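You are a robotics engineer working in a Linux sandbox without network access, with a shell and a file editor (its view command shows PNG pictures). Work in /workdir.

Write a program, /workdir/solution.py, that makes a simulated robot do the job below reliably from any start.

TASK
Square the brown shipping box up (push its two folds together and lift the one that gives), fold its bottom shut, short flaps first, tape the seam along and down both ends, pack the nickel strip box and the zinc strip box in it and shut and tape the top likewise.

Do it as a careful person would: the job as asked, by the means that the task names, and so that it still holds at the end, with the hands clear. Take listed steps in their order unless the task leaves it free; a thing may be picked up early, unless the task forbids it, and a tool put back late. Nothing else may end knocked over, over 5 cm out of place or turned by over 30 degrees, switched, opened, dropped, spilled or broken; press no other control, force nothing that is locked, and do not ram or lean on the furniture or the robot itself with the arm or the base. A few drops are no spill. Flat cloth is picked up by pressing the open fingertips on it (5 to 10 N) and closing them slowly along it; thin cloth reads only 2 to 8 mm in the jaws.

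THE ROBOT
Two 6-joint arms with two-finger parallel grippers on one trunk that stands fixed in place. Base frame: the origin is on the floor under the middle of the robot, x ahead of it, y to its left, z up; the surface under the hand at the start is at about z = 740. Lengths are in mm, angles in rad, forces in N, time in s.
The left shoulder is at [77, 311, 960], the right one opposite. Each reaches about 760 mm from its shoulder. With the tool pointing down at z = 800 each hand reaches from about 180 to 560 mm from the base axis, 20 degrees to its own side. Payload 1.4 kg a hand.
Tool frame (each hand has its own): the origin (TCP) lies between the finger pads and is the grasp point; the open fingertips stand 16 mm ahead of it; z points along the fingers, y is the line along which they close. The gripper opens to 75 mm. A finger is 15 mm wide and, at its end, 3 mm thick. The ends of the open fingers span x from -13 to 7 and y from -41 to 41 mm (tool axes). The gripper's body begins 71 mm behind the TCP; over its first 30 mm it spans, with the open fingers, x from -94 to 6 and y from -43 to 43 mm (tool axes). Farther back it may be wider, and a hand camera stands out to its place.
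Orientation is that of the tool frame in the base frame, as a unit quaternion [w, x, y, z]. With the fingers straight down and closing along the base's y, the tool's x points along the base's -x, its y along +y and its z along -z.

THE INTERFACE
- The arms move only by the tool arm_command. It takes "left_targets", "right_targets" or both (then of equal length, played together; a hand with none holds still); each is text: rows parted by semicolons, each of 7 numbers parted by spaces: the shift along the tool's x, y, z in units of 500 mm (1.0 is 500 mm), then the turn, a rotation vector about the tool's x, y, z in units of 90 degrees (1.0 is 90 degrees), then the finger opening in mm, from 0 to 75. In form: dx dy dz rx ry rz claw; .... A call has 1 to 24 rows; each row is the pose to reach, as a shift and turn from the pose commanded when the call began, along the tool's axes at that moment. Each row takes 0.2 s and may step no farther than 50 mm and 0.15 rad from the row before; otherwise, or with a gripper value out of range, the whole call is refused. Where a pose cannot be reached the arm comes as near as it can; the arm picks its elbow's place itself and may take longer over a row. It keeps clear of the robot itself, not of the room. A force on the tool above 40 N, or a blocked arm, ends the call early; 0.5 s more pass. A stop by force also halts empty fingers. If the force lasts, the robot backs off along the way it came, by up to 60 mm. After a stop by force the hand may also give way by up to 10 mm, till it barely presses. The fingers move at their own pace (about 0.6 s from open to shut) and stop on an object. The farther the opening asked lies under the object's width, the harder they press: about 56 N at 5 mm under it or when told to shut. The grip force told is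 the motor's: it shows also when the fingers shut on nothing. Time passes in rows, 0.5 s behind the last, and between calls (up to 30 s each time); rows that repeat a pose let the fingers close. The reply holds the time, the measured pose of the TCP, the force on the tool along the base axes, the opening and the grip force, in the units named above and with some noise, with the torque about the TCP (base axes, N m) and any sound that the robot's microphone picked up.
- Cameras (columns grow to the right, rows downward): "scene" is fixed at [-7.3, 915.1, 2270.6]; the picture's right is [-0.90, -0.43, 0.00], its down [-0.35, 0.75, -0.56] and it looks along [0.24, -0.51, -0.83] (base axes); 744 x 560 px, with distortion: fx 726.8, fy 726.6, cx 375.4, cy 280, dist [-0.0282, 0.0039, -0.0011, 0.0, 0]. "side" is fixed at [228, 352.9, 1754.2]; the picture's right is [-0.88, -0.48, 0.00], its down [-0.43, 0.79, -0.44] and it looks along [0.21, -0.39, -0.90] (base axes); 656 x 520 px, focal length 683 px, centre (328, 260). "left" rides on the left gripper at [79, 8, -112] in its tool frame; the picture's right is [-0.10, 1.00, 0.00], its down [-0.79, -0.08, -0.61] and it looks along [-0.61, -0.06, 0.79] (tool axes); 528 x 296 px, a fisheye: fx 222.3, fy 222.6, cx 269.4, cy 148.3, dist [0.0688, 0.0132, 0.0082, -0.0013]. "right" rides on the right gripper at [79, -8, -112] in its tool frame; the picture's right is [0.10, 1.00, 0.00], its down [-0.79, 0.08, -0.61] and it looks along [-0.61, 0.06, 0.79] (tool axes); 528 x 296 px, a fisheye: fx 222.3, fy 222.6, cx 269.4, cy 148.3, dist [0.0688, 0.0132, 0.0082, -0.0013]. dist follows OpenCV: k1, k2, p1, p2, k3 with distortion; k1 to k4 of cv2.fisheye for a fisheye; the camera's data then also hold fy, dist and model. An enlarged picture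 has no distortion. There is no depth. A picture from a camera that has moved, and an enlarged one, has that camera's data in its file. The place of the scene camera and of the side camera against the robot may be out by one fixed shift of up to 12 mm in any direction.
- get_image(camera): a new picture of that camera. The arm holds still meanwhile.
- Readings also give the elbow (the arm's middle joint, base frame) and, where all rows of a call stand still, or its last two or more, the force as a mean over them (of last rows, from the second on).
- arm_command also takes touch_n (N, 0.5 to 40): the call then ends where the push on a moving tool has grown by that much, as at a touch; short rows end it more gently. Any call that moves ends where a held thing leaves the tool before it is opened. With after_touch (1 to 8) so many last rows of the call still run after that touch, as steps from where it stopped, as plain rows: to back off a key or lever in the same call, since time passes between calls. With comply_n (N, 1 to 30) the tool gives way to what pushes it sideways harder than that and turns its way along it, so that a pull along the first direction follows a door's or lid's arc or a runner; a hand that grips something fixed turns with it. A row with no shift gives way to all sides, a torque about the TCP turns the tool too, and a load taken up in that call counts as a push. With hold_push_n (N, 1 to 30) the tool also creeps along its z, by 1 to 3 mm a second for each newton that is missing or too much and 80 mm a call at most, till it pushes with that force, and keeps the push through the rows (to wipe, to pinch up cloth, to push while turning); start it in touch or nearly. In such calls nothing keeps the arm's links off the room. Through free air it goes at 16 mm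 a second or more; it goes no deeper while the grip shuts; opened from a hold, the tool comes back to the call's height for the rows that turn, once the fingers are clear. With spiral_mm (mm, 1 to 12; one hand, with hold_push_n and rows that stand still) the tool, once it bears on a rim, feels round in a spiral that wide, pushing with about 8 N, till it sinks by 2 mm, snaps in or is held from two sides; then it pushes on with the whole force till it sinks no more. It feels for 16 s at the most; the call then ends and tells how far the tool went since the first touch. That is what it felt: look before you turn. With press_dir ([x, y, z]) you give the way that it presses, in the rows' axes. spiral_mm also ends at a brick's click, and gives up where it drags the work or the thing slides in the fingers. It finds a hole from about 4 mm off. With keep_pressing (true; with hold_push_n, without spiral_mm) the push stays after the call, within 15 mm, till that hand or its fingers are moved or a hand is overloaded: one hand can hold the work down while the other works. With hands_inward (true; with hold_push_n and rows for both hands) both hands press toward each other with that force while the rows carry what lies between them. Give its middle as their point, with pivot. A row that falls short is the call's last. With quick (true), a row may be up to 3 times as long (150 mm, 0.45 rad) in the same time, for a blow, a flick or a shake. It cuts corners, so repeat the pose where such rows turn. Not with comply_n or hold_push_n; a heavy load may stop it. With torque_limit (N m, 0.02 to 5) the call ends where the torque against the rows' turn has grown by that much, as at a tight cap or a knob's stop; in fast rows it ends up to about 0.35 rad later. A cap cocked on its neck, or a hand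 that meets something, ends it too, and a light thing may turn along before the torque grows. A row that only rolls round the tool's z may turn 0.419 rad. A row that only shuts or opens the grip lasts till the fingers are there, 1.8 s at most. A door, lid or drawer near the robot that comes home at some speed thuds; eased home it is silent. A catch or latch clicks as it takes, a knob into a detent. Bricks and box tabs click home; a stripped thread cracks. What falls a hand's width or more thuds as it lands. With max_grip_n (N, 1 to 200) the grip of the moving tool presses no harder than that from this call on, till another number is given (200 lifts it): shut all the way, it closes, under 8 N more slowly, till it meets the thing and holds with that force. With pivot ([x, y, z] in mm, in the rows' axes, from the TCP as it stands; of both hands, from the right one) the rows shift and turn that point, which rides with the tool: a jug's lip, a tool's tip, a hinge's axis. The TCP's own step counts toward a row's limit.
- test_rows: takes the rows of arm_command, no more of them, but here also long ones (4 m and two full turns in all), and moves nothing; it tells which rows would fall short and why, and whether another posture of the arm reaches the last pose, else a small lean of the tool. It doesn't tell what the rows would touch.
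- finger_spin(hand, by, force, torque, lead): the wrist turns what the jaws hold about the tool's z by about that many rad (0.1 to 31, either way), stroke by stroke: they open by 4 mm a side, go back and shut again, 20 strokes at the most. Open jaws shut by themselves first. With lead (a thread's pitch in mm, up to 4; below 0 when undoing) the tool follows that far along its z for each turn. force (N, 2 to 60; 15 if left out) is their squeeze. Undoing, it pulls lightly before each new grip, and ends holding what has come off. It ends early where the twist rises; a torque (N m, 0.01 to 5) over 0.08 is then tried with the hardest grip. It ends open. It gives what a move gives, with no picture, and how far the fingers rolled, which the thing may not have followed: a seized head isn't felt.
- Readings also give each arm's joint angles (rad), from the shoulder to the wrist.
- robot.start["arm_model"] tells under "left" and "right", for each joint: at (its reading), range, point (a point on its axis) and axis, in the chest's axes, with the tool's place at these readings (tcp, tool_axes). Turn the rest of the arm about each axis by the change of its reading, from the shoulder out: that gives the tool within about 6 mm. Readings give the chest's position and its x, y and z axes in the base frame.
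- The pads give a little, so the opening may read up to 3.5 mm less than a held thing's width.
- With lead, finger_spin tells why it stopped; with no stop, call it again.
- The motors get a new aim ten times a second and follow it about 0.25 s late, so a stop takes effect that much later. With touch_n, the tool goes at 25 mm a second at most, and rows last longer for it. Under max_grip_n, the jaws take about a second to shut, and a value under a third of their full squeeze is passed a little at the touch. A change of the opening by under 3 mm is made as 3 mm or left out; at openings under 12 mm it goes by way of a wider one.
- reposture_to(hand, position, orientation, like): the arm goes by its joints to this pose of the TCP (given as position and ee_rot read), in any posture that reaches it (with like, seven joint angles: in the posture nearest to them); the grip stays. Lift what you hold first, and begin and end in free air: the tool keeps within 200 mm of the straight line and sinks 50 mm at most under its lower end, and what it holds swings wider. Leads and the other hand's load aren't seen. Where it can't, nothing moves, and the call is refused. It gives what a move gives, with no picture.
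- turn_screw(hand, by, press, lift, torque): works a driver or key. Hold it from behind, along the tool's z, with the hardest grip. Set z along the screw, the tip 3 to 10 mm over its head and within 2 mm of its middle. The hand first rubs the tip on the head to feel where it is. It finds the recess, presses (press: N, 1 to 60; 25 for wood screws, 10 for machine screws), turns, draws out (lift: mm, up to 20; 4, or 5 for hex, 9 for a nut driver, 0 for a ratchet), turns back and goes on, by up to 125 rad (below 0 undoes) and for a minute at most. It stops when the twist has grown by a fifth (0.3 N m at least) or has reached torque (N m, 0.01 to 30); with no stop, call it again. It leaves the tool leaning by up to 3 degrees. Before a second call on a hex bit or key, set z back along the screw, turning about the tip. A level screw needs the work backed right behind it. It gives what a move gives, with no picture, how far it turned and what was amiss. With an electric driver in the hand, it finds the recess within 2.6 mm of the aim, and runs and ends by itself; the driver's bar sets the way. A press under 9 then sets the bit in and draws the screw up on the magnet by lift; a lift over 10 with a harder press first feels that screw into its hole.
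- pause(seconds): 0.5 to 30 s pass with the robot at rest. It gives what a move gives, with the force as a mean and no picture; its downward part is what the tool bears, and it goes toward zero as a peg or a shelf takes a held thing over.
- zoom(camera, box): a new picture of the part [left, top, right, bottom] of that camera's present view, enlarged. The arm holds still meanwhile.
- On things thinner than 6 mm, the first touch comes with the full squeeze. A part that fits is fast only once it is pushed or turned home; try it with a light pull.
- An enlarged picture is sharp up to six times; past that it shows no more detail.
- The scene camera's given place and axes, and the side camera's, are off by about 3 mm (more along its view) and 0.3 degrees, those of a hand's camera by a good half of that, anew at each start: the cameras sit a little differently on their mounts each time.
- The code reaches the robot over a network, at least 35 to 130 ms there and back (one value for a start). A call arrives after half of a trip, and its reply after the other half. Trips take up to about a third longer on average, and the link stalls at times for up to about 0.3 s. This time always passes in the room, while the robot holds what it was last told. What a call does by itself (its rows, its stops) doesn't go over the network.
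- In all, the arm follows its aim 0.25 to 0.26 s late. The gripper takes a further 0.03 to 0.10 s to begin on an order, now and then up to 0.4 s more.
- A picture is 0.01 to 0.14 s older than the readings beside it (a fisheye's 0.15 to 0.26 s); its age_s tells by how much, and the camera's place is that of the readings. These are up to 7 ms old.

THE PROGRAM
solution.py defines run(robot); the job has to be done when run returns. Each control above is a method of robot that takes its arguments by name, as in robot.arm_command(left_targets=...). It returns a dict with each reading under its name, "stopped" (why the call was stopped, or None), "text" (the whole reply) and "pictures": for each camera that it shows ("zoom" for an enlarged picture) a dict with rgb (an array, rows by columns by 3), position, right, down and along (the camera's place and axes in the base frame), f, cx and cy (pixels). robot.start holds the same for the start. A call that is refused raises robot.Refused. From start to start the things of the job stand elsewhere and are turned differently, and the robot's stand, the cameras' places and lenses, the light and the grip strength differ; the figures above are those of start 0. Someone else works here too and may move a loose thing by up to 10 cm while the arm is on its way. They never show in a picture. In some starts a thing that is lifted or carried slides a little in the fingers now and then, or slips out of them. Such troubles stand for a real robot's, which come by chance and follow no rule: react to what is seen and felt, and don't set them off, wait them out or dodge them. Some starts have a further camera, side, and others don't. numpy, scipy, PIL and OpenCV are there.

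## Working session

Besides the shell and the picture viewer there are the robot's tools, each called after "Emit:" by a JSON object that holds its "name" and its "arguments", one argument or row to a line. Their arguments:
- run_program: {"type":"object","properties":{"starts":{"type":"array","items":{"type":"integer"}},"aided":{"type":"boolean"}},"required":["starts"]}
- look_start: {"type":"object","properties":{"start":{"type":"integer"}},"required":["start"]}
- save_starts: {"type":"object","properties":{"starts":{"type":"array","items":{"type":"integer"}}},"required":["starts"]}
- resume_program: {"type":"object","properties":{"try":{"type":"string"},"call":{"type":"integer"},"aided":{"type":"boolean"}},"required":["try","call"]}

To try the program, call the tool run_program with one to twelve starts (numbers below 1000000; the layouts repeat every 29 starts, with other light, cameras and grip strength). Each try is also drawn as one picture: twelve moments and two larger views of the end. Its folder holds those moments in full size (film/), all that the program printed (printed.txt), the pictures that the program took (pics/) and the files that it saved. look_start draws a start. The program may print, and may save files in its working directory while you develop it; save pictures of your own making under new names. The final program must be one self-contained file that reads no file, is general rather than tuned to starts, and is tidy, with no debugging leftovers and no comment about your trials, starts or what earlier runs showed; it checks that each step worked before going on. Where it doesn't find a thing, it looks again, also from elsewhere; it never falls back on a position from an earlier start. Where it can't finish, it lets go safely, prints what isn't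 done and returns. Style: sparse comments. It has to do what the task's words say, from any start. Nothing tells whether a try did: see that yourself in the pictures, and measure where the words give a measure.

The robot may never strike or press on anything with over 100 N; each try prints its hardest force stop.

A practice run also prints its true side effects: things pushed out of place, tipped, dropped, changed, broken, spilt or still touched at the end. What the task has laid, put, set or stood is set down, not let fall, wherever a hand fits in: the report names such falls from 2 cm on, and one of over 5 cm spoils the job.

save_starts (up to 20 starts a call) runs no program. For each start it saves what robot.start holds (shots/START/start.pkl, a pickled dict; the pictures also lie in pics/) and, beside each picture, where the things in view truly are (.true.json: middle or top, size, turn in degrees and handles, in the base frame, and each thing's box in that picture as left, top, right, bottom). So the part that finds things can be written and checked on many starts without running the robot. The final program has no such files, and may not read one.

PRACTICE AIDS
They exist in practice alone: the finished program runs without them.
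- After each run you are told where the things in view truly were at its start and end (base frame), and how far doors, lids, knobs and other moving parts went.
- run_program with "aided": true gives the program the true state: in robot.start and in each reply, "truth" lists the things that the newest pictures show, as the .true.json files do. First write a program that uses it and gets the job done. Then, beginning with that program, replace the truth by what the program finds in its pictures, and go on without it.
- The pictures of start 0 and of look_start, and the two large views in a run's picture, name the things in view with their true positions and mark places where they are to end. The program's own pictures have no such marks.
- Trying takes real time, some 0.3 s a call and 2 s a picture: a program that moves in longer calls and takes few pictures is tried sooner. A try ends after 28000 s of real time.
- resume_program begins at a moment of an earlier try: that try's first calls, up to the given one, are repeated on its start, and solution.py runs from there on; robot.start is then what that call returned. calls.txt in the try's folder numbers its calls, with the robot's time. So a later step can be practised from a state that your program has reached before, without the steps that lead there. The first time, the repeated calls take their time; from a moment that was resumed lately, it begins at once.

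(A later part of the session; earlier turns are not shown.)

```bash
cd /workdir; cat src/g_plan.py src/h_hand.py
```

```text
# ---------------------------------------------------------------- choosing where to work

MOVABLE = ("arm", "box", *STRIPS)


def lengthwise(x):
    """The same place, with x along the long walls and away from the robot."""
    return vec(x[0], x[1], wrap(x[2], 180))


def crosswise(x):
    """The same place, with x along the short walls and away from the robot."""
    return vec(x[0], x[1], wrap(x[2] - 90, 180))


def sweep(start, end, pivot=(0, 0), count=6):
    """Places from one to another, turning about a pivot; the shift is done before the turn is."""
    a, b = (x[:2] + Rz(x[2])[:2, :2] @ pivot for x in (start, end))
    turns = np.linspace(start[2], end[2], count + 1)
    return [vec(*(a + (b - a) * min(1, 1.5 * i / count) - Rz(turn)[:2, :2] @ pivot), turn) for i, turn in enumerate(turns)]


class Planner(Watcher):
    def room(self, blocks, ignore=MOVABLE):
        others = [b for name, b in self.obstacles.items() if name not in ("table", *ignore)]
        return distance(corners(blocks), np.vstack(others)).min()

    def support(self, x, half):
        """How far a rectangle at this place keeps inside the table's edges."""
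        points = corners(on_table([block((0, 0, 0), (*half, 0))], x))[:, :2]
        return np.r_[points.min(0) - self.bounds[0], self.bounds[1] - points.max(0)].min()

    def short_flap_margins(self, x, end):
        frame, poses = crosswise(x), ((95, -35), (60, 30), (52, 130, 0, 22))
        return [self.room(box_shape(*stands(end, x))) - 15, self.support(x, (102, 72)) + 5,
                *(self.margins(arm, framed(frame, [on_short(arm.side, *p) for p in poses], RIM[end]), MOVABLE) for arm in self.both)]

    def squaring_margins(self, x):
        flat, end = x[:3], vec(x[3], x[4], x[2])
        return [self.room(box_shape("side", flat)) - 10, self.support(flat, (70, 130)), 45 - abs(x[2]), 90 - norm(end - flat) / 2,
                self.support(flat + (0, 200, 0), (1, 1)) + 30,
                self.margins(self.left, framed(flat, [backstop(3), backstop(50)]), ("table", *MOVABLE)),
                self.margins(self.right, framed(flat, [lifter(-251, 3), on_fold(90), on_fold(138)]), ("table", *MOVABLE)),
                self.margins(self.right, framed(flat, HOOKING[:3]) + raising(flat, end)[::3], MOVABLE),
                *self.short_flap_margins(end + (0, 0, 90), "bottom")]

    def sealing_margins(self, x, end):
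        """x: the box's place and the hand's lean on the gun."""
        grip = on_handle(x[3])
        rolling = [taping(grip, FIRST, 8), taping(grip, -CORNER, 15), taping(grip, -95, 13), taping(grip, CORNER + 10, 8),
                   *(taping(grip, way, 0, steer) for way in (90, LAST) for steer in (-2, 2))]
        margins = [self.support(x, (102, 72)) + (5 if end == "bottom" else 35), 45 - abs(x[3] - 20) * 1.3, (38 - x[3]) * 4,
                   self.margins(self.right, framed(x, rolling, RIM[end]), ("table", "gun", *MOVABLE), in_hand(GUN, grip)),
                   self.margins(self.left, framed(x, [holding(-70, -9, 50), holding(-70, -9, 0), holding(0, 50, 0)], RIM[end]), MOVABLE)]
        for arm in self.both:
            goals = [on_long(arm.side, 95, -35), on_long(arm.side, 50, 90)]
            goals += [pinching(arm.side, -8, z, 80) for z in (-82, 35)] if end == "bottom" else []
            margins.append(self.margins(arm, framed(x, goals, RIM[end]), MOVABLE))
        return margins

    def gun_margins(self, x, lean):
        goal = framed(x, on_handle(lean))
        goals = [goal.but(shift) for shift in (0, -35 * goal.R[:, 2], -75 * goal.R[:, 2], 60 * Z, 120 * Z)]
        return self.margins(self.right, goals, ("table", "gun", *MOVABLE))

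    def plan_sites(self):
        near = max(self.bounds[0, 0] + 95, 365)
        x = optimum([(near, y, 0, near - 15, y / 2 - 50) for y in range(-180, 121, 30)], (15, 20, 8, 15, 20), self.squaring_margins)
        self.sites = {"flat": x[:3], "bottom flaps": vec(x[3], x[4], x[2] + 90)}
        self.sites["top flaps"] = optimum([(near - 15, y, 90) for y in range(-120, 81, 40)], (15, 20, 8),
                                          lambda x: self.short_flap_margins(x, "top") + [60 - abs(x[2] - 90) * 2])
        far = min(self.leaflet[0] - 165, 430)
        for end in RIM:
            options = [(far, y, turn, 24 - turn / 2) for y, turn in ((-180, 0), (-140, 0), (-120, 10), (-90, 15), (-60, 20), (0, 20), (60, 23))]
            self.sites[end] = optimum(options, (-15, 20, 6, 6), partial(self.sealing_margins, end=end))
        self.sites["landing"] = vec(max(self.bounds[0, 0] + 125, 385), self.sites["bottom"][1] / 2, 0)

    def work_area(self):
        """Everything that the box and the hands near the table will pass over."""
        flat = self.sites["flat"]
        area = [on_table([block((0, -70, 0), (116, 172, 60))], x) for x in sweep(self.places["box"][:3], flat, (0, -70))]
        area.append(on_table([block((45, 150, 0), (60, 50, 60))], flat))
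        return np.vstack(area + [on_table(disc((0, 0, 0), 130, 60), x) for x in map(self.sites.get, ("bottom flaps", "bottom", "landing"))])


# ---------------------------------------------------------------- handling loose things

GAPS = {"gun": (15, 28), "nickel": (32, 63), "zinc": (32, 63), "box": (0.5, 8)}
MASSES = {"gun": vec(0.5, 31.5, 4.5, 29), "nickel": vec(0.15, 0, 0, 18), "zinc": vec(0.15, 0, 0, 18)}  # kg, and where
OFF_CENTRE = -30  # of the grip on a strip box, so that the palm fits between the walls


def holds(arm, name):
    return GAPS[name][0] < arm.gap < GAPS[name][1]


class Handler(Planner):
    gun_home = None

    def attempt(self, step, *arguments, arms=None):
        """Does a step, backing off and beginning it anew when it goes wrong."""
        for _ in range(2):
            try:
                return step(*arguments)
            except Trouble as trouble:
                self.log("retry", trouble)
                self.recover(*(arms or ()))
        return step(*arguments)

    def recover(self, *arms):
        """Takes the hands off the work and puts back what they hold."""
        for arm in arms or self.both[::-1]:
            if arm.load and not holds(arm, arm.load):
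                self.note(arm.load, np.r_[arm.point()[:2], self.places[arm.load][2]])
                arm.unload()
            arm.resync()
            if arm.load:
                self.move({arm: arm.goal.but(30 * Z)}, step=15)
                self.put_down(arm, self.places[arm.load])
                continue
            if arm.goal.gap == 0 and arm.gap > 1:
                self.grip(arm, min(arm.gap + 25, 75))
            if arm.goal.p[2] < 960:
                self.move({arm: arm.goal.but(50 * Z - 35 * arm.goal.R[:, 2])}, step=15)

    def let_go(self):
        for arm in self.both[::-1]:
            with suppress(Trouble, self.robot.Refused):
                try:
                    self.recover(arm)
                except Trouble:
                    arm.unload()
                    self.grip(arm, 75)
                    self.recover(arm)
                self.park(arm)

    def check_grip(self, arm, name):
        if not holds(arm, name):
            raise Trouble("the %s is not in the %s hand" % (name, arm.name))

    def approach(self, arm, name, x, grip, *others):
        """Goes to a grip by way of a last look; returns where the thing lies."""
        self.travel(arm, framed(x, grip.but(-70 * grip.R[:, 2])), hold=2)
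        fit = self.fit_loose(name, [self.look(who) for who in (arm, *others)], x)
        if not fit.good or norm(fit.x[:2] - x[:2]) > 12:
            raise Trouble("the %s has been moved" % name)
        self.move({arm: framed(fit.x, [grip.but(-35 * grip.R[:, 2]), grip])}, step=15, hold=2)
        self.log("at", name, arm.lag())
        self.grip(arm, 0)
        self.check_grip(arm, name)
        self.places[name] = fit.x
        return fit.x

    def lift(self, arm, name, grip, height):
        arm.load, arm.grip, arm.mass, arm.held = name, grip, MASSES[name][0], in_hand(LOOSE[name][1], grip)
        arm.mass_at = grip.R.T @ (MASSES[name][1:] - grip.p)
        del self.obstacles[name]
        self.move({arm: arm.goal.but(height * Z)}, step=15, hold=2)
        self.check_grip(arm, name)

    def set_down(self, arm, goal, gap=75):
        self.move({arm: goal.but(20 * Z, gap=0)}, step=12, hold=2)
        self.firm_up(arm)
        down = goal.but(-5 * Z, gap=0, force=arm.goal.force)
        try:
            self.move({arm: down}, step=4, hold=2)
        except Trouble:  # the touch itself may stop the arm
            self.move({arm: down}, step=2, hold=2)
        if arm.load == "gun" and arm.lag()[2] > 14:  # its head has drooped in the jaws
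            self.move({arm: arm.goal.but(force=arm.goal.force - 7 * Z)}, hold=3)
            self.move({arm: arm.goal.but(force=arm.goal.force + 7 * Z)})
        self.log("down", arm.lag(), arm.goal.force)
        self.check_grip(arm, arm.load)
        if arm.lag()[2] > (35 if arm.load == "gun" else 22):
            raise Trouble("the %s does not go down" % arm.load)
        arm.unload()
        self.move({arm: arm.goal.but()})
        self.grip(arm, gap)

    def put_down(self, arm, x):
        name, goal = arm.load, framed(x, arm.grip)
        if name != "gun" or arm.goal.tcp[2] > TABLE + 100:
            self.travel(arm, goal.but((110 if name == "gun" else 55) * Z, gap=0))
        self.set_down(arm, goal)
        self.note(name, x)
        self.move({arm: arm.goal.but(-70 * goal.R[:, 2], force=0 * Z)}, step=15)

    def strip_margins(self, name, x, grip):
        goals = framed(x, [grip.but(-back * grip.R[:, 2]) for back in (0, 35, 70)])
        return np.r_[self.margins(self.left, goals, ("arm", "table", name, "box")[:3 + (self.up == "side")]) + 15,
                     self.margins(self.left, goals, {"arm", *self.obstacles} - {"shelf"})[len(goals):] * 2 - 10]

    def best_turn(self, name, x, *grip):
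        return max((self.strip_margins(name, x, on_strip(turn, *grip)).min(), turn) for turn in (0, 180))

    def within_reach(self, name):
        return self.best_turn(name, self.places[name], 0, OFF_CENTRE)[0] > 22

    def take_strip(self, name, x, grips):
        """Picks a strip box up by the best of some grips, each a pitch, a place along it and a roll with a margin of its own."""
        def margins(option):
            turn, grip = option
            return [self.strip_margins(name, x, on_strip(turn, *grip)), 40 - np.abs(grip) @ (0.5, 0.2, 0.8), grips[grip]]

        turn, grip = best_of(product((0, 180), grips), margins)
        self.log("take", name, turn, grip, margins((turn, grip))[0].min(), grips[grip])
        self.approach(self.left, name, x, on_strip(turn, *grip))
        self.lift(self.left, name, on_strip(turn, *grip[:2]), 50)
        return grip[:2]

    def stow(self, name, area):
        """Moves a strip box out of an area, if possible to where the left hand can take it from straight above."""
        def room(spot):
            blocks = on_table(STRIP, spot)
            clear = distance(corners(blocks), area).min()
            return [min(clear + 15, 3 * clear), self.room(blocks, ("arm", "box", "shelf", name)) - 15, self.support(spot, (50, 26)) + 20]

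        def margins(spot):
            return [*room(spot), max(self.best_turn(name, spot, pitch)[0] for pitch in (0, 12, -12)),
                    max(self.best_turn(name, spot, 0, OFF_CENTRE)[0], 5)]

        x = self.find_loose(name)
        spots = [vec(*spot) for spot in product(range(210, 600, 25), np.arange(self.bounds[1, 1] - 40, -60, -25), (0, 90))]
        spot = best_of(sorted(spots, key=lambda spot: -worst(room(spot)))[:60], margins)
        self.log("stow", name, spot, margins(spot), margins(x))
        if worst(margins(spot)) > worst(margins(x)) + 3:
            placing = {grip: self.best_turn(name, spot, *grip) for grip in product((0, 10, -10, 20, -18, 30), (0, -25, 25))}
            grip = self.take_strip(name, x, {(*grip, roll): placing[grip][0] for grip in placing for roll in (0, 10, -10, 18, -18)})
            self.left.grip = on_strip(placing[grip][1], *grip)
            self.put_down(self.left, spot)

    def clear_table(self):
        area = self.work_area()
        for name in sorted(STRIPS, key=lambda name: -self.places[name][1]):
            if distance(corners(on_table(STRIP, self.places[name])), area).min() < 8 or not self.within_reach(name):
                self.attempt(self.stow, name, area)
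                self.park(self.left)

    def grasp_gun(self, x, lean, height):
        arm, grip = self.right, on_handle(lean)
        x = self.approach(arm, "gun", x, grip, "scene")
        self.gun_home = x if self.gun_home is None else self.gun_home
        self.grasp, self.slide = grip, np.zeros(6)
        seen = self.see_gun()
        self.slide = seen * (abs(seen[4]) < 3)
        self.seated = self.slide * (abs(seen[2]) < 10)  # so little is the camera's own error
        self.lift(arm, "gun", grip, height)

    def shift_gun(self, x, place):
        self.grasp_gun(x, best_of(range(0, 31, 2), lambda lean: [lean * 2 + 15, *(self.gun_margins(p, lean) for p in (x, place))]), 20)
        self.put_down(self.right, place)

    def take_gun(self, lean):
        """Takes the gun by its handle, after laying it farther out if the hand has no room to lean."""
        def margins(place):
            return [self.gun_margins(place, lean), self.room(on_table(GUN, place), ("gun", "shelf")) + 10,
                    self.support(place, (60, 50)) + 20, 55 - norm(place - x) / 8]

        x = self.find_loose("gun")
        if self.gun_margins(x, lean).min() < 28:
            self.shift_gun(x, best_of([x + (dx, dy, 0) for dx in range(-100, 181, 20) for dy in (-40, 0, 40)], margins))
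            x = self.find_loose("gun")
        self.grasp_gun(x, lean, 120)

    def return_gun(self):
        for _ in range(3):
            x = self.find_loose("gun")
            if norm(x[:2] - self.gun_home[:2]) < 30 and abs(wrap(x[2] - self.gun_home[2])) < 15:
                return
            self.shift_gun(x, self.gun_home)
        raise Trouble("the gun is not back in its place")

    def see_gun(self, closely=False):
        """How the gun sits in the jaws, as the hand's camera shows it."""
        def fit(turn, *reaches):
            start = self.slide + (0, 0, -0.8 * turn, 0, turn, 0)
            return Fit(lambda x: carried(GUN_NEAR, slid(self.grasp, x), *self.right.pose()), start * (abs(turn) > 6), (4, 2, 4, 0.5, 3, 1.2),
                       [view], "gun", reaches=(*reaches, 4, 3, 2), spacing=2, start=start)

        view = self.look_near(self.right, [self.right])
        fits = [fit(0)]
        if fits[0].score < 0.8 or closely:
            fits += [fit(turn, 12, 8, 6) for turn in (0, 4, -4, 9, 17, 25)]
        best = max(fits, key=lambda f: f.score + 0.06 * (f is fits[0]) - (f.matched > 200))
        self.seen = best.score, best.x
        if best.score > (0.76 if best.x[4] < 13 else 0.48) and best.matched > 50:
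            return best.x
        butt = carried(GUN_BUTT, slid(self.grasp, self.slide), *self.right.pose())
        red = sample(view.depth("red"), view.project(corners(butt))[None])
        if (red < 0).sum() > 2 * (red > 0).sum():
            raise Trouble("the gun has turned in the jaws")
        return self.slide

    def watch_grip(self, closely=False):
        """Allows for the gun's slide in the jaws."""
        arm = self.right
        self.check_grip(arm, "gun")
        self.slide = self.see_gun(closely)
        now = slid(self.grasp, self.slide - self.seated)
        if norm(self.grasp.R @ (roller_in(now) - roller_in(arm.grip)) / (10, 10, 8)) > 1:
            arm.grip = now
        if abs(self.slide[4] - self.seated[4]) > 10:
            raise Trouble("the gun has turned in the jaws")
```

```bash
cd /workdir; cat src/d_things.py src/e_look.py
```

```text
# ---------------------------------------------------------------- the things

LONG, SHORT, CARD, FLAP = 200.0, 140.0, 3.5, 70.4
HINGE = (46.0, 42.0)  # of the long and short flaps, from the middle of the walls
FLAP_WIDTH = (195.0, 132.0)
FLAT = 2.3  # the shear of the flat box


def carton(shear=90, upper=(0, 0, 0, 0), lower=(0, 0, 0, 0)):
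    """Walls and flaps about the middle of the box, x along the long walls; sides in the order -y, +x, +y, -x."""
    edges = [LONG * X, SHORT * vec(cos(shear), sin(shear), 0)]
    blocks = []
    for i in range(4):
        sign, kind = 1 if i < 2 else -1, i % 2
        along = unit(edges[kind]) * sign
        out = cross(along, Z)
        middle = edges[1 - kind] * (sign if kind else -sign) / 2 + out * CARD / 2
        blocks.append([middle, edges[kind] / 2 + along, out * CARD / 2, Z * HINGE[kind]])
        for end, angle in ((1, upper[i]), (-1, lower[i])):
            tip = Z * end * cos(angle) - out * sin(angle)
            blocks.append([middle + Z * end * HINGE[kind] + tip * FLAP / 2, along * FLAP_WIDTH[kind] / 2,
                           cross(along, tip) * CARD / 2, tip * FLAP / 2])
    return np.array(blocks)


def lying(shear=FLAT):
    """The box on a long wall, its bottom towards -x; the origin is under the middle of that wall."""
    blocks = carton(shear)
    blocks[:, 0] += vec(cos(shear), sin(shear), 0) * SHORT / 2 + Y * CARD
    return blocks @ np.c_[-Y, Z, -X].T


def on_table(blocks, x):
    return placed(blocks, Rz(x[2]), vec(x[0], x[1], TABLE))


RISE = {"bottom": HINGE[0] + FLAP, "top": HINGE[0] + 1}
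RIM = {end: TABLE + rise + HINGE[0] for end, rise in RISE.items()}


def box_shape(up, x):
    """The box with its "side", "bottom" or "top" up. x: place, turn, shear and the four upper flaps' angles."""
    if up == "side":
        return on_table(lying(*x[3:]), x)
    return on_table(placed(carton(x[3], x[4:], [90 * (up == "top")] * 4), np.eye(3), Z * RISE[up]), x)


def box_bulk(up, x):
    """The box as an obstacle: filled up to its flaps' tips when it stands."""
    if up == "side":
        return box_shape(up, x)
    half = (RIM[up] - TABLE + FLAP * cos(min(x[4:]))) / 2
    return np.vstack([box_shape(up, x), on_table([block(half * Z, (LONG / 2, SHORT / 2, half))], x)])


def lies(x, shear=FLAT):
    return "side", np.r_[x[:3], shear]


def stands(up, x, short=0, long=0):
    return up, np.r_[x[:3], 90, long, short, long, short]


def flap_angle(x, direction):
    """How far the standing box's upper flap on that side is folded in."""
    return x[4 + round((heading(direction) - x[2]) / 90 + 1) % 4]


def disc(centre, radius, half, count=6):
    return [block(centre, (radius * cos(90 / count), radius * sin(90 / count), half), Rz(180 * i / count)) for i in range(count)]


STRIP = np.array([block((0, 0, 18), (50, 26, 18))])
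# The gun as it lies, x towards its head: its red handle and hub, its handle and roll from close by, and all of it.
HANDLE = block((-88, -16.5, 29), (64, 10, 15))
GUN_RED = np.array([HANDLE, *disc((36, 9.5, 54.5), 36, 1)])
GUN_NEAR = np.array([block((-89, -16.5, 29), vec(64, 10.5, 15) - 3.5 * np.roll(cut, i)) for cut in ((0, 1, 1), (1, 0.3, 0.3))
                     for i in range(3)] + disc((37, 9, 29), 54, 24, 12))
GUN_BUTT = np.array([block((-125, -16.5, 29), (15, 4, 6))])
GUN = np.array([HANDLE, *disc((37, 9, 29), 54, 29)[::2], block((105, -42, 29), (50, 21, 29))])
ROLLER = vec(141.5, -50.5, 29)
# The leaflet's sloping face and what is behind it, from the middle of its foot.
LEAFLET = np.array([block(Ry(20) @ vec(40, 0, 141), (40, 212, 141), Ry(20))])


# ---------------------------------------------------------------- looking about

CAMERA = vec(79, 0, -112)
# Camera places and picture headings that between them show each joint's offset.
SURVEY = {"right": [((220, -300, 1080), 90), ((380, -100, 1080), 90), ((150, -200, 1160), 90),
                    ((150, -200, 1080), 270), ((300, -200, 1080), 270), ((380, -200, 1080), 300)],
          "left": [((300, 200, 1020), 60), ((380, 100, 1080), 60), ((220, 0, 1080), 60),
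                   ((220, -100, 1080), 210), ((300, -100, 1080), 240), ((300, 100, 1080), 240)]}
STRIPS = ("nickel", "zinc")
LOOSE = {"gun": (GUN_RED, GUN, "red", 360), "nickel": (STRIP, STRIP, "nickel", 180), "zinc": (STRIP, STRIP, "zinc", 180)}


def viewpoint(place, target, up=180, gap=None):
    """The goal that puts the hand's camera at a place, with the target clear of the fingers."""
    return Goal(place, aim(vec(*target) - place, vec(cos(up), sin(up), 0)) @ Ry(24), gap, at=CAMERA)


class Watcher(Arms):
    def __init__(self, robot):
        super().__init__(robot)
        self.eyes = {arm: Eye(arm.name, arm) for arm in self.both}
        self.eyes["scene"] = Eye("scene")
        self.places, self.up = {}, "side"
        self.obstacles["leaflet"] = [block((820, 0, 880), (270, 900, 140))]
        self.obstacles["box"] = [block((400, 0, TABLE), (900, 900, 80))]

    def look(self, who, hiding=None):
        eye = self.eyes[who]
        return View(eye, self.call("get_image", camera=eye.name)["pictures"][eye.name], hiding or self.both)

    def look_near(self, arm, hiding=None):
        """A view from the hand for measuring things against the hand itself."""
        view = self.look(arm, hiding)
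        view.play, view.mount = 0 * view.play, view.eye.mount
        return view

    def look_from(self, arm, goal):
        self.travel(arm, goal, hold=2)
        return self.look(arm)

    def calibrate(self):
        """Learns the arms' and cameras' errors from many views of the flat carton; returns the views."""
        self.park()
        views = [self.look(who) for who in self.eyes]
        x = search(lying(), views, "card", range(-90, 90, 6))
        target = box_shape("side", x)[:, 0].mean(0)
        views = []
        for arm in self.both:
            goals = [viewpoint(place, target, up) for place, up in SURVEY[arm.name]]
            views += [self.look_from(arm, goal) for goal in goals if arm.solve(goal)[1] > 0]
            views.append(self.look_from(arm, viewpoint((240, 330 * arm.side - 120, 1120), (430, 310 * arm.side - 140, TABLE))))
            self.park(arm)
        views.append(self.look("scene"))
        fit = Fit(partial(box_shape, "side"), x, (30, 30, 8), views, "card", calibrate=True)
        self.log("calibration", fit.x, fit.score, fit.play.max())
        if fit.score < 0.7 or fit.play.max() > 4.5 or any(good < 0.35 * shown for good, shown in fit.counts if shown > 80):
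            raise Trouble("the views of the flat box do not agree")
        inside = corners(fit.blocks * vec(1, 0.8, 0.8, 0.8)[:, None])
        for eye, error in fit.errors.items():
            eye.error, samples = error, []
            for view in (view for view in views if view.eye is eye):
                view.settle(error)
                pixels = view.project(inside)[None]
                samples.append(sample(view.chroma, pixels)[sample(view.depth("card"), pixels) > 0])
            if sum(map(len, samples)) > 20:
                eye.cast = np.median(np.vstack(samples), axis=0) - CARD_CHROMA
        for arm in self.both:
            arm.resync()
        self.places["box"] = facing(fit.x, views)
        return views

    def survey(self):
        views = self.calibrate()
        self.bounds, self.leaflet = find_table(views, self.places["box"])
        self.obstacles["leaflet"] = on_table(LEAFLET, self.leaflet)
        self.expect(lies(self.places["box"]))
        self.obstacles["box"] = box_shape(*self.expected[0])
        for name in LOOSE:
            self.note(name, self.fit_loose(name, views).x)

    def note(self, name, x):
        self.places[name] = x
        self.obstacles[name] = on_table(LOOSE[name][1], x)

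    def gaze(self, arm, target, offsets):
        """A view of the target from the best of some offsets; their y is towards the arm's side."""
        goals = [viewpoint(target + vec(x, y * arm.side, z), target, 180 - turn * arm.side)
                 for x, y, z in offsets for turn in (0, 30, 60, -30)]
        return self.look_from(arm, best_of(goals, lambda goal: np.minimum(self.margins(arm, [goal]), 35)))

    def fit_loose(self, name, views, x=None):
        shape, _, colour, period = LOOSE[name]
        if x is None:
            x = search(shape, views, colour, range(0, period, 6), (450, self.bounds[:, 1].mean()), 450)
        fit = Fit(lambda x: on_table(shape, x), x, (10, 10, 8), views, colour, reaches=(12, 8, 6, 4, 3, 3), spacing=5)
        fit.good = any(good > max(25, 0.55 * shown) for good, shown in (fit.counts[0], np.sum(fit.counts, axis=0)))
        self.log(name, fit.x, fit.score, fit.matched)
        return fit

    def find_loose(self, name):
        """Looks at the gun or a strip box from above; if it isn't there, looks for it from farther off."""
        arm = self.right if name == "gun" else self.left
        for height in (260, 380, 330):
            x = self.places[name]
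            offsets = [(dx, dy, height) for dx in (-70, -140, 0, -210) for dy in (0, 80)]
            views = [self.gaze(arm, vec(x[0], x[1], TABLE + 25), offsets), self.look("scene")]
            fit = self.fit_loose(name, views, x)
            if not fit.good:
                fit = self.fit_loose(name, views)
            self.note(name, fit.x)
            if fit.good and norm(fit.x[:2] - x[:2]) < 60:
                return fit.x
        raise Trouble("the %s was not found" % name)

    def expect(self, *states):
        """Names the states in which the box may be found next, the likeliest first."""
        self.expected = states

    def note_box(self, up, x):
        self.up, self.places["box"], self.obstacles["box"] = up, x, box_bulk(up, x)

    def fit_box(self, up, x, views):
        spread = (15, 15, 6, 0.3 if x[3] < 4 else 8) if up == "side" else (15, 15, 6, 3, 8, 8, 8, 8)
        fit = Fit(partial(box_shape, up), x, spread, views, "card")
        fit.up = up
        self.log("box", up, fit.x, fit.score, fit.matched)
        return fit

    def find_box(self):
        """Looks at the box from both sides; if it isn't as expected, searches and looks again from higher up."""
        def best(fits):
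            return max(fits, key=lambda fit: fit.score - (fit.matched < 60))

        def likeliest(fits):
            return fits[0] if fits[0].score > best(fits).score - 0.04 and fits[0].matched >= 60 else best(fits)

        def searched(up, x):
            blocks = placed(box_shape(up, np.r_[0, 0, 0, x[3:]]), np.eye(3), -TABLE * Z)
            found = search(blocks, views, "card", x[2] + np.arange(-72, 73, 6), x[:2], 200)
            return best(self.fit_box(up, np.r_[found[:2], turn, x[3:]], views) for turn in (found[2], x[2], x[2] - 25, x[2] + 25))

        up, x = self.expected[0]
        shut = up != "side" and x[4] > 45  # the angle of shut flaps shows best from low down
        for height, aside, least in ((RIM[up] + 105, 250, 0.68) if shut else (1120, 190, 0.68), (1170, 190, 0.58)):
            self.obstacles["box"] = np.vstack([box_bulk(*state) for state in self.expected])
            target = corners(box_shape(*self.expected[0])).mean(0)
            offsets = [(dx, aside + dy, height - target[2]) for dx in (-130, -190, -70) for dy in (0, 60)]
            views = [self.gaze(arm, target, offsets) for arm in self.both]
            self.park()
            views.append(self.look("scene"))
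            fits = [self.fit_box(*state, views) for state in self.expected]
            if best(fits).score < 0.75:
                fits = [best([fit, searched(*state)]) for fit, state in zip(fits, self.expected)]
            fit = likeliest(fits)
            if fit.score > least and fit.matched >= 60:
                self.note_box(fit.up, fit.x)
                self.expect((fit.up, fit.x))
                return fit.x
            states = [(up, np.r_[f.x[:3], x[3:]]) for f, (up, x) in zip(fits, self.expected)]
            self.expect(states.pop(fits.index(fit)), *states)
        raise Trouble("the box was not found as it should be")

    def refit_box(self, views, spread, reaches):
        x = self.places["box"]
        fit = Fit(lambda place: box_shape(self.up, np.r_[place, x[3:]]), x[:3], spread, views, "card", reaches=reaches)
        fit.x = np.r_[fit.x, x[3:]]
        return fit

    def confirm_box(self, *arms):
        """A last look before touching the box, to see that it is still where it was."""
        x = self.places["box"]
        fit = self.refit_box([self.look(who) for who in (*arms, "scene")], (4, 4, 2), (10, 6, 4, 3))
        self.log("confirm", (fit.x - x)[:3], fit.score, fit.counts)
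        if fit.score < 0.45 or norm(fit.x[:2] - x[:2]) > 9:
            raise Trouble("the box has been moved")

    def watch_box(self):
        """Sees from the fixed camera whether the box has been dragged."""
        view = self.look("scene")
        view.play = 0 * view.play
        fit = self.refit_box([view], (5, 5, 1.2), (8, 6, 4, 3, 3))
        if fit.score > 0.45 and fit.matched > 30:
            self.places["box"] = fit.x

    def contents(self, x):
        """The strip boxes that are seen in the open box, each with its place along it."""
        view = self.gaze(self.left, vec(*x[:2], TABLE + 40), [(dx, dy, 290) for dx in (0, -40) for dy in (0, 30)])
        found = {}
        for name in STRIPS:
            points = (GRID[plan_view([view], name, TABLE + 40) > 0] - x[:2]) @ Rz(x[2])[:2, :2]
            points = points[(np.abs(points) < (LONG / 2, SHORT / 2)).all(1)]
            self.log("contents", name, len(points))
            if len(points) > 10:
                found[name] = points[:, 0].mean()
        return found

    def log(self, *a):
        pass

    probe = trace = peek = log


def facing(x, views):
    """The flat carton's place or its half turn, whichever has a dark slot between the upper flaps."""
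    def slot(x):
        points = np.array([(along * k, across - 40, 9) for across in range(-12, 13, 2) for along in range(60, 110, 5) for k in (-1, 1)])
        points = points @ Rz(x[2]).T + (*x[:2], TABLE)
        total = 0
        for view in views:
            light = sample(np.where(view.clear, np.log(view.light), np.nan), view.project(points)[None]).reshape(13, -1)
            total += np.nansum(np.minimum(light[0], light[-1]) - light[4:9].min(0))
        return total

    x = max(x, vec(*(x[:2] - 140 * Rz(x[2])[:2, 1]), x[2] + 180), key=slot)
    return vec(*x[:2], wrap(x[2]))
```

```bash
cd /workdir; cat src/c_see.py src/f_moves.py
```

```text
# ---------------------------------------------------------------- seeing

# Each colour as a depth in u = log(R/G), v = log(B/G): positive inside.
COLOURS = {
    "card": lambda u, v: np.minimum(u - v - 0.35, 0.45 - u - v),
    "red": lambda u, v: np.minimum(u - 0.55, u + v - 0.4),
    "gun": lambda u, v: u - v - 0.9,
    "nickel": lambda u, v: np.minimum(v - u - 0.42, -0.17 - u),
    "zinc": lambda u, v: np.minimum(-0.55 - u - v, -0.25 - u),
    "table": lambda u, v: np.minimum(np.minimum(-0.1 - u - v, 0.5 + u + v), 0.3 - np.abs(u - v)),
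}
CARD_CHROMA = vec(0.27, -0.33)
# Spreads of the six joint offsets, the base shift, and the camera's shift and turn on its mount.
HAND_ERROR = np.r_[rad([0.5, 0.7, 0.7, 2.5, 2.5, 2.5]), [0.8] * 3, [1.7] * 3, rad([0.17] * 3)]
HAND_PLAY = np.r_[rad([0.08, 0.12, 0.12, 0.3, 0.35, 0.3]), [0.5] * 3, [0.1] * 3, rad([0.03] * 3)]
FIXED_ERROR = np.r_[[0] * 9, [8] * 3, rad([0.3] * 3)]
FIXED_PLAY = FIXED_ERROR / 4
BLEED = 0.4  # px by which a colour may reach beyond its edge


class Eye:
    def __init__(self, name, arm=None):
        self.name, self.arm, self.mount_error, self.cast, self.mount = name, arm, np.zeros(6), np.zeros(2), None
        self.play = HAND_PLAY if arm else FIXED_PLAY
        self.spread = np.diag(HAND_ERROR if arm else FIXED_ERROR)
        if arm:  # the readings are true near the middle of an arm's reach
            p, _, axes, points = arm.chain.links(arm.chain.solve(vec(300, 300 * arm.side, 800), DOWN)[0])
            self.spread[6:9, :6] = -np.cross(axes, p - points).T * HAND_ERROR[:6]

    @property
    def error(self):
        return np.r_[self.arm.error if self.arm else np.zeros(9), self.mount_error]

    @error.setter
    def error(self, values):
        self.mount_error = values[9:]
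        if self.arm:
            self.arm.error = values[:9]


class View:
    def __init__(self, eye, picture, arms):
        self.eye, self.play, self.lens = eye, eye.play, {k: v for k, v in picture.items() if k != "rgb"}
        self.p, self.R = vec(*picture["position"]), aim(vec(*picture["along"]), vec(*picture["right"]))
        if eye.arm:
            self.joints = eye.arm.joints
            p, R = eye.arm.chain.pose(self.joints)
            self.mount = R.T @ (self.p - p), R.T @ self.R
            eye.mount = eye.mount or self.mount
        else:
            self.mount = self.p, self.R
        self.settle(eye.error)
        rgb = cv2.GaussianBlur(picture["rgb"].astype(np.float32), (0, 0), 0.8) + 4
        self.chroma, self.light = np.log(rgb[..., ::2] / rgb[..., 1:2]), rgb.max(2)
        hidden = np.zeros(rgb.shape[:2], np.uint8)
        for arm in arms:
            for i, part in enumerate(arm.parts(arm.joints + arm.error[:6], arm.gap)):
                part = part[(part - self.p) @ self.R[:, 2] > 0.1 * norm(part - self.p, axis=1)]
                if len(part) > 2 and (arm is not eye.arm or i < 3):
                    cv2.fillConvexPoly(hidden, cv2.convexHull(np.int32(self.project(part))), 1)
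        self.clear = (cv2.dilate(hidden, np.ones((7, 7))) == 0) & (cv2.erode(self.light, np.ones((3, 3))) > 14)

    def settle(self, error):
        """Sets the camera's pose for these errors; returns how it shifts and turns with each."""
        p, R, J = np.zeros(3), np.eye(3), np.zeros((6, 15))
        if self.eye.arm:
            p, R, axes, points = self.eye.arm.chain.links(self.joints + error[:6])
            J[:3, :6], J[3:, :6] = np.cross(axes, p + R @ self.mount[0] - points).T, axes.T
        J[:3, 6:9], J[:3, 9:12], J[3:, 12:] = np.eye(3), R, R
        self.p, self.R = p + error[6:9] + R @ (self.mount[0] + error[9:12]), R @ rot(error[12:]) @ self.mount[1]
        return J

    def project(self, points):
        lens, local = self.lens, (points - self.p) @ self.R
        if lens.get("model") == "fisheye":
            r = norm(local[:, :2], axis=1) + 1e-9
            a = np.minimum(np.arctan2(r, local[:, 2]), 1.5)
            flat = local[:, :2] * (a * np.polyval([*lens["dist"][::-1], 1], a * a) / r)[:, None]
        else:
            k1, k2, p1, p2, k3 = lens.get("dist", np.zeros(5))
            x, y = np.clip(local[:, :2] / np.maximum(local[:, 2:], 1), -1.5, 1.5).T
            r = x * x + y * y
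            gain = np.polyval([k3, k2, k1, 1], r) + 2 * p1 * y + 2 * p2 * x
            flat = np.c_[x * gain + p2 * r, y * gain + p1 * r]
        return flat * (lens["f"], lens.get("fy", lens["f"])) + (lens["cx"], lens["cy"])

    def depth(self, colour):
        """How far inside a colour each pixel is; NaN where the robot is in the way."""
        u, v = np.moveaxis(self.chroma - self.eye.cast, 2, 0)
        return np.where(self.clear, COLOURS[colour](u, v), np.nan).astype(np.float32)

    def outline(self, blocks, spacing):
        """Points on the silhouette of the blocks: block index, place in it, pixel and outward normal."""
        index, place, along = [], [], []
        for i, j in product(range(len(blocks)), range(3)):
            n = int(2 * norm(blocks[i, j + 1]) / spacing + 0.5)
            for a, b, t in product((-1, 1), (-1, 1), (np.arange(n) + 0.5) / max(n, 1) * 2 - 1):
                index.append(i)
                place.append((1, *np.roll((t, a, b), j)))
                along.append(unit(blocks[i, j + 1]))
        index, place = np.array(index), np.array(place)
        points = np.einsum("nk,nkd->nd", place, blocks[index])
        rays = points - self.p
        out = np.cross(rays, along)
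        out *= (0.3 * norm(rays, axis=1) / self.lens["f"] / (norm(out, axis=1) + 1e-9))[:, None]
        plus, minus = hits(self.p, rays + out, blocks), hits(self.p, rays - out, blocks)
        out *= np.where(plus, -1, 1)[:, None]
        keep = (plus != minus) & ~hits(self.p, rays + 10 * out, blocks)  # narrow slots show no clean edge
        points, out = points[keep], out[keep]
        pixels = self.project(points)
        tangent = self.project(points + np.array(along)[keep]) - pixels
        normal = tangent[:, ::-1] * (1, -1) / (norm(tangent, axis=1)[:, None] + 1e-9)
        normal *= np.sign(((self.project(points + out) - pixels) * normal).sum(1))[:, None]
        return index[keep], place[keep], pixels, normal


def sample(image, pixels):
    if not pixels.size:
        return np.zeros(pixels.shape[:2])
    pixels = pixels.astype(np.float32)
    return cv2.remap(image, pixels[..., 0], pixels[..., 1], cv2.INTER_LINEAR, borderValue=np.nan)


def edge_offsets(depth, pixels, normals, reach):
    """Along each normal, how far off the colour ends; NaN where it doesn't, and whether it was in view."""
    t = np.arange(-reach - 2, reach + 3)
    d = sample(depth, pixels[:, None] + normals[:, None] * t[:, None])
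    ends = (d[:, :-3] > 0) & (d[:, 1:-2] > 0) & (d[:, 2:-1] <= 0) & (d[:, 3:] <= 0)
    offsets = np.where(ends, t[1:-2] + d[:, 1:-2] / np.maximum(d[:, 1:-2] - d[:, 2:-1], 1e-6), np.inf)
    offsets = offsets[np.arange(len(d)), np.abs(offsets).argmin(1)]
    return np.where(np.isinf(offsets), np.nan, offsets), np.isfinite(d[:, reach:reach + 5]).all(1)


class Fit:
    """Fits a shape's silhouette to the edges of its colour in some views, with the play of each camera.

    `x` are the shape's parameters, `spread` how well they are known, `score` the share of the outline that fits.
    With `calibrate`, the errors of the arms and cameras are found along with them."""

    def __init__(self, shape, x, spread, views, colour, calibrate=False, reaches=(24, 16, 10, 6, 4, 3, 3), spacing=9, start=None):
        x, spread, n = vec(*x), vec(*spread), len(x)
        eyes = list(dict.fromkeys(view.eye for view in views)) if calibrate else []
        size = n + 16 * len(views) + 15 * len(eyes)
        maps = np.zeros((len(views), 15, size))
        for i, view in enumerate(views):
            maps[i, :, n + 15 * i:n + 15 * i + 15] = np.diag(view.play)
            if calibrate:
                j = n + 16 * len(views) + 15 * eyes.index(view.eye)
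                maps[i, :, j:j + 15] = view.eye.spread
        depths, z = [view.depth(colour) for view in views], np.zeros(size)
        z[:n] = 0 if start is None else (start - x) / spread
        for reach in reaches:
            now = x + z[:n] * spread
            blocks = shape(now)
            changes = np.array([shape(now + 0.01 * d) - blocks for d in np.diag(spread)]) * 100
            H, g, self.counts = np.eye(size), -z, []
            for bleed, (view, depth, A) in enumerate(zip(views, depths, maps), n + 15 * len(views)):
                twist = view.settle(A @ z + (0 if calibrate else view.eye.error)) @ A
                index, place, pixels, normals = view.outline(blocks, spacing)
                offsets, shown = edge_offsets(depth, pixels + normals * BLEED * z[bleed], normals, reach)
                found = np.isfinite(offsets)
                self.counts.append(((np.abs(offsets[shown]) < 2).sum(), shown.sum()))
                index, place, pixels, normals, offsets = (a[found] for a in (index, place, pixels, normals, offsets))
                points = np.einsum("nk,nkd->nd", place, blocks[index])
                slope = np.stack([((view.project(points + d) - pixels) * normals).sum(1) for d in np.eye(3)], 1)
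                J = -np.c_[slope, np.cross(points - view.p, slope)] @ twist
                J[:, :n], J[:, bleed] = np.einsum("nk,pnkd,nd->np", place, changes[:, index], slope), BLEED
                weight = 1 / (1 + (offsets * 4 / reach) ** 2) / (0.8 + reach / 8) ** 2
                H, g = H + (J.T * weight) @ J, g + (J.T * weight) @ offsets
            z = z + np.linalg.solve(H, g)
        self.x, self.spread = x + z[:n] * spread, np.sqrt(np.diag(np.linalg.inv(H))[:n]) * spread
        self.blocks = shape(self.x)
        self.matched, shown = np.sum(self.counts, axis=0)
        self.score = self.matched / max(shown, 15)
        self.play = norm(z[n:n + 15 * len(views)].reshape(-1, 15), axis=1)
        self.errors = {eye: eye.spread @ e for eye, e in zip(eyes, z[size - 15 * len(eyes):].reshape(-1, 15))}
        for view in views:
            view.settle(view.eye.error)


CELL, MARGIN = 5, 60
GRID = np.stack(np.meshgrid(np.arange(0, 900, CELL), np.arange(-800, 600, CELL), indexing="ij"), 2)


def plan_view(views, colour, height):
    """How many of the views show a colour at each point of a level grid."""
    points = np.dstack([GRID, np.full(GRID.shape[:2], height)]).reshape(-1, 3)
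    return sum(np.float32(sample(view.depth(colour), view.project(points).reshape(GRID.shape)) > 0) for view in views)


def best_place(points, images, yaws, near, within):
    """The place and turn on the grid at which the points, each on its image, gather most."""
    far, best = 1e4 * (norm(GRID - vec(*near), axis=2) > within), (-np.inf, None)
    for yaw in yaws:
        total = -far
        for (i, j), image in zip(np.round((points @ Rz(yaw).T)[:, :2] / CELL).astype(int) + MARGIN, images):
            total = total + image[i:i + GRID.shape[0], j:j + GRID.shape[1]]
        if total.max() > best[0]:
            best = total.max(), vec(*GRID.reshape(-1, 2)[total.argmax()], yaw)
    return best[1]


def search(blocks, views, colour, yaws, near=(400, -100), within=480):
    """Where on the table most of a shape shows its colour."""
    pitch = norm(np.ptp(corners(blocks), axis=0)) / 14
    points = np.vstack([b[0] + np.array(list(product(*[np.linspace(-0.9, 0.9, 2 + int(2 * norm(h) / pitch))
                                                       for h in b[1:]]))) @ b[1:] for b in blocks])
    points = points[np.unique(np.round(points / pitch * 2), axis=0, return_index=True)[1]]
    heights = TABLE + np.round(points[:, 2] / 12) * 12
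    votes = {z: np.pad(plan_view(views, colour, z) - plan_view(views, "table", z) / 2, MARGIN) for z in np.unique(heights)}
    return best_place(points, [votes[z] for z in heights], yaws, near, within)


def find_table(views, seed):
    """The table's bounds, and the place of the leaflet that hides its far part."""
    green = np.uint8(plan_view(views, "table", TABLE) > 1)
    solid = cv2.morphologyEx(green, cv2.MORPH_OPEN, np.ones((5, 5)))
    labels = cv2.connectedComponents(cv2.dilate(solid, np.ones((9, 9))))[1]
    solid *= np.isin(labels, labels[norm(GRID - seed[:2], axis=2) < 260]).astype(np.uint8)
    rows, columns = np.flatnonzero(solid.sum(1) > 16), np.flatnonzero(solid.sum(0) > 16)
    bounds = GRID[rows[[0, -1]], columns[[0, -1]]]
    rim = [(vec(0, y, 0), -X) for y in range(-200, 201, 10)] + [(vec(x, 210 * k, 0), Y * k) for x in range(10, 70, 10) for k in (-1, 1)]
    points = np.array([p + out * d for d in (6, 16, -6, -16) for p, out in rim])
    image = np.pad(np.float32(green), MARGIN)
    images = [image] * (2 * len(rim)) + [-2 * image] * (2 * len(rim))
    return bounds, best_place(points, images, range(-24, 25, 2), (620, bounds[:, 1].mean() + 80), 220)
# ---------------------------------------------------------------- the hands' ways, each in the frame of its work

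def from_local(x, p, height=TABLE):
    return Rz(x[2]) @ p + (x[0], x[1], height)


def to_local(x, p, height=TABLE):
    return Rz(-x[2]) @ (p - (x[0], x[1], height))


def framed(x, goals, height=TABLE):
    """Goals given about the place x = (x, y, turn), in the base frame."""
    if not isinstance(goals, Goal):
        return [framed(x, goal, height) for goal in goals]
    return goals.but(p=from_local(x, goals.p, height), R=Rz(x[2]) @ goals.R, force=Rz(x[2]) @ goals.force)


def backstop(z=3, push=0, press=0):
    return Goal((0, 111, z), Rx(-35) @ DOWN, 0, (0, -push, -press), (0, -2.5, 16))


def lifter(y, z, gap=7, force=(0, 0, 0)):
    return Goal((0, y, z), Rx(38) @ DOWN, gap, force, (0, gap / 2 + 2.5, 16))


def wall_push(shear):
    """The push that bends the folds, so that lifting one does not tip the box."""
    return min(18, 2.9 / sin(shear)) * np.clip((50 - shear) / 30, 0, 1)


def rising_wall(shear):
    """The lifting fingers on the wall that rises, a little under its fold."""
    under, slope = np.clip((shear - 20) * 0.4, 0, 18), max(shear, 69)
    p = 135 * vec(-cos(shear), sin(shear)) - under * vec(-cos(slope), sin(slope)) - min(3, under / 3) * vec(sin(shear), cos(shear))
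    return lifter(p[0] - 100, p[1] + 2, force=wall_push(shear) * Y)


def on_fold(shear, press=0, radius=135):
    return lifter(-100 - radius * cos(shear), 2 + radius * sin(shear), force=-press * Z)


def flap_fingers(dip):
    return aim(vec(cos(dip), 0, -sin(dip)), -Y)


def hook(tilt, dip, depth, gap, shift=(0, 0, 0)):
    """The lower finger under the upper long flap of the lying box, as that tilts about its far end."""
    p = vec(115.5, -15, 0) + Ry(tilt) @ vec(-231, 0, 143) + shift
    return Goal(p, flap_fingers(dip), gap, at=(0, gap / 2, 16 - depth))


HOOKING = [hook(0, 60, 0, 75, (-20, 0, 70)), hook(0, 55, 15, 75, (-15, 0, 0)), hook(0, 40, 48, 75, (-4, 0, -3)),
           *(hook(tilt, 40 - tilt, 50, gap) for tilt, gap in ((5, 60), (10, 45), (15, 28), (20, 12)))]


def raising(start, end):
    """From the hooked box at `start` until it stands at `end`, whose x lies along the short walls."""
    first = vec(*(start[:2] + Rz(start[2])[:2, 0] * 31), start[2])
    goals = []
    for tilt, lift in [(20, 12), *((tilt, 15) for tilt in range(30, 91, 10)), (90, -1)]:
        p = Ry(tilt) @ vec(-115.5, -15, 71.5) + Z * (lift + 73 * cos(tilt) + 115.5 * sin(tilt))
        goals.append(framed(first + (end - first) * (tilt - 20) / 70, Goal(p, flap_fingers(tilt), 0, at=(0, 0, -34))))
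    return goals + [goals[-1].but(65 * Z, gap=40, R=Rz(30) @ Ry(-14) @ Rz(-30) @ goals[-1].R)]


def on_flap(side, half, radius, angle, lean, force=0, back=0, pitch=0):
    """A fingertip on the flap that is hinged `half` to that side, folded in by `angle`."""
    out = Y * side
    along, normal = Z * cos(angle) - out * sin(angle), out * cos(angle) + Z * sin(angle)
    R = Rx(-side * lean) @ Ry(-pitch) @ DOWN
    return Goal(out * half - X * back + along * radius + normal * 3, R, 0, -force * normal, (0, 0, 14))


def on_short(side, radius, angle, force=0, lean=35):
    return on_flap(side, 102, radius, angle, lean, force, back=35).but(-4 * Z)


def on_long(side, radius, angle, force=0):
    return on_flap(side, 72, radius, angle, 45, force, pitch=10)


def round_long(side, turn, pitch, bend=0):
    """The jaws round a long flap that is bent out by an angle."""
    R = Rx(-side * bend)
    return Goal(72 * side * Y + R @ Z * 25, R @ Rz(turn) @ Ry(-pitch) @ DOWN, 50, at=(0, 0, 0))


def holding(x, y, z, press=0):
    """The left fingertip on the shut flaps, leaning far out of the gun's way."""
    return Goal((x, y, z + 2), Rx(-55) @ DOWN, 0, -press * Z, (0, -2.5, 15))


def pinching(side, x, z, half, squeeze=0):
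    return Goal((x, side * half, z), Rx(-side * 45) @ Ry(-10) @ DOWN, 0, -side * squeeze * Y, (0, -side * 2.5, 15))


def on_strip(turn, pitch=0, along=0, roll=0):
    return framed((0, 0, turn), Goal((along, 0, 31), Rx(roll) @ Ry(-pitch) @ DOWN, 75, at=(0, 0, 0)), 0)


def on_handle(lean):
    return Goal(ROLLER + (-195, 33.5, -6), Ry(-lean) @ DOWN, 75, at=(0, 0, 0))


HALF_RUN, BEND = 99.0, 17.0
CORNER = HALF_RUN + np.pi / 2 * BEND
FIRST, LAST = -CORNER - 42, CORNER + 37


def track(way):
    """The roller's middle, the normal into the box and the tangent, `way` from mid-seam towards -x."""
    turn = np.sign(way) * np.clip((abs(way) - HALF_RUN) / BEND, 0, np.pi / 2)
    normal, tangent = vec(np.sin(turn), 0, -np.cos(turn)), vec(-np.cos(turn), 0, -np.sin(turn))
    beyond = np.sign(way) * max(abs(way) - CORNER, 0)
    return vec(-np.clip(way, -HALF_RUN, HALF_RUN), 0, -3) - BEND * normal + beyond * tangent, normal, tangent


def way_of(p):
    along, up = abs(p[0]) - HALF_RUN, p[2] + 3
    if along <= 0 and up > -4:
        return -p[0]
    return -np.sign(p[0]) * (CORNER - up if up <= 0 else HALF_RUN + BEND * np.arctan2(along, up))


def gun_turn(slope):
    """The gun's axes with its handle raised by `slope` from the way it goes."""
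    return np.c_[vec(cos(slope), 0, -sin(slope)), vec(sin(slope), 0, cos(slope)), -Y]


def taping(grip, way, out=0, steer=0, slope=None):
    """The hand that holds the gun by `grip`, with the roller on its track or `out` from it."""
    p, normal, _ = track(way)
    slope = slope or np.interp(way, [-CORNER - 45, -CORNER, -90, 0, 95], [79, 73, 68, 54, 40])
    return Goal(p - out * normal, rot(-normal * rad(steer)) @ gun_turn(slope) @ grip.R, 0, at=roller_in(grip))


def roller_in(grip):
    return grip.R.T @ (ROLLER - grip.p)


def slid(grip, x):
    """The grip after the held thing has shifted by x[:3] and turned by x[3:] degrees about it."""
    R = rot(-rad(x[3:]))
    return grip.but(p=grip.p - R @ x[:3], R=R @ grip.R)


def carried(blocks, grip, p, R):
    return placed(blocks, R @ grip.R.T, p - R @ grip.R.T @ grip.p)


def in_hand(blocks, grip):
    return (corners(blocks) - grip.tcp) @ grip.R
```

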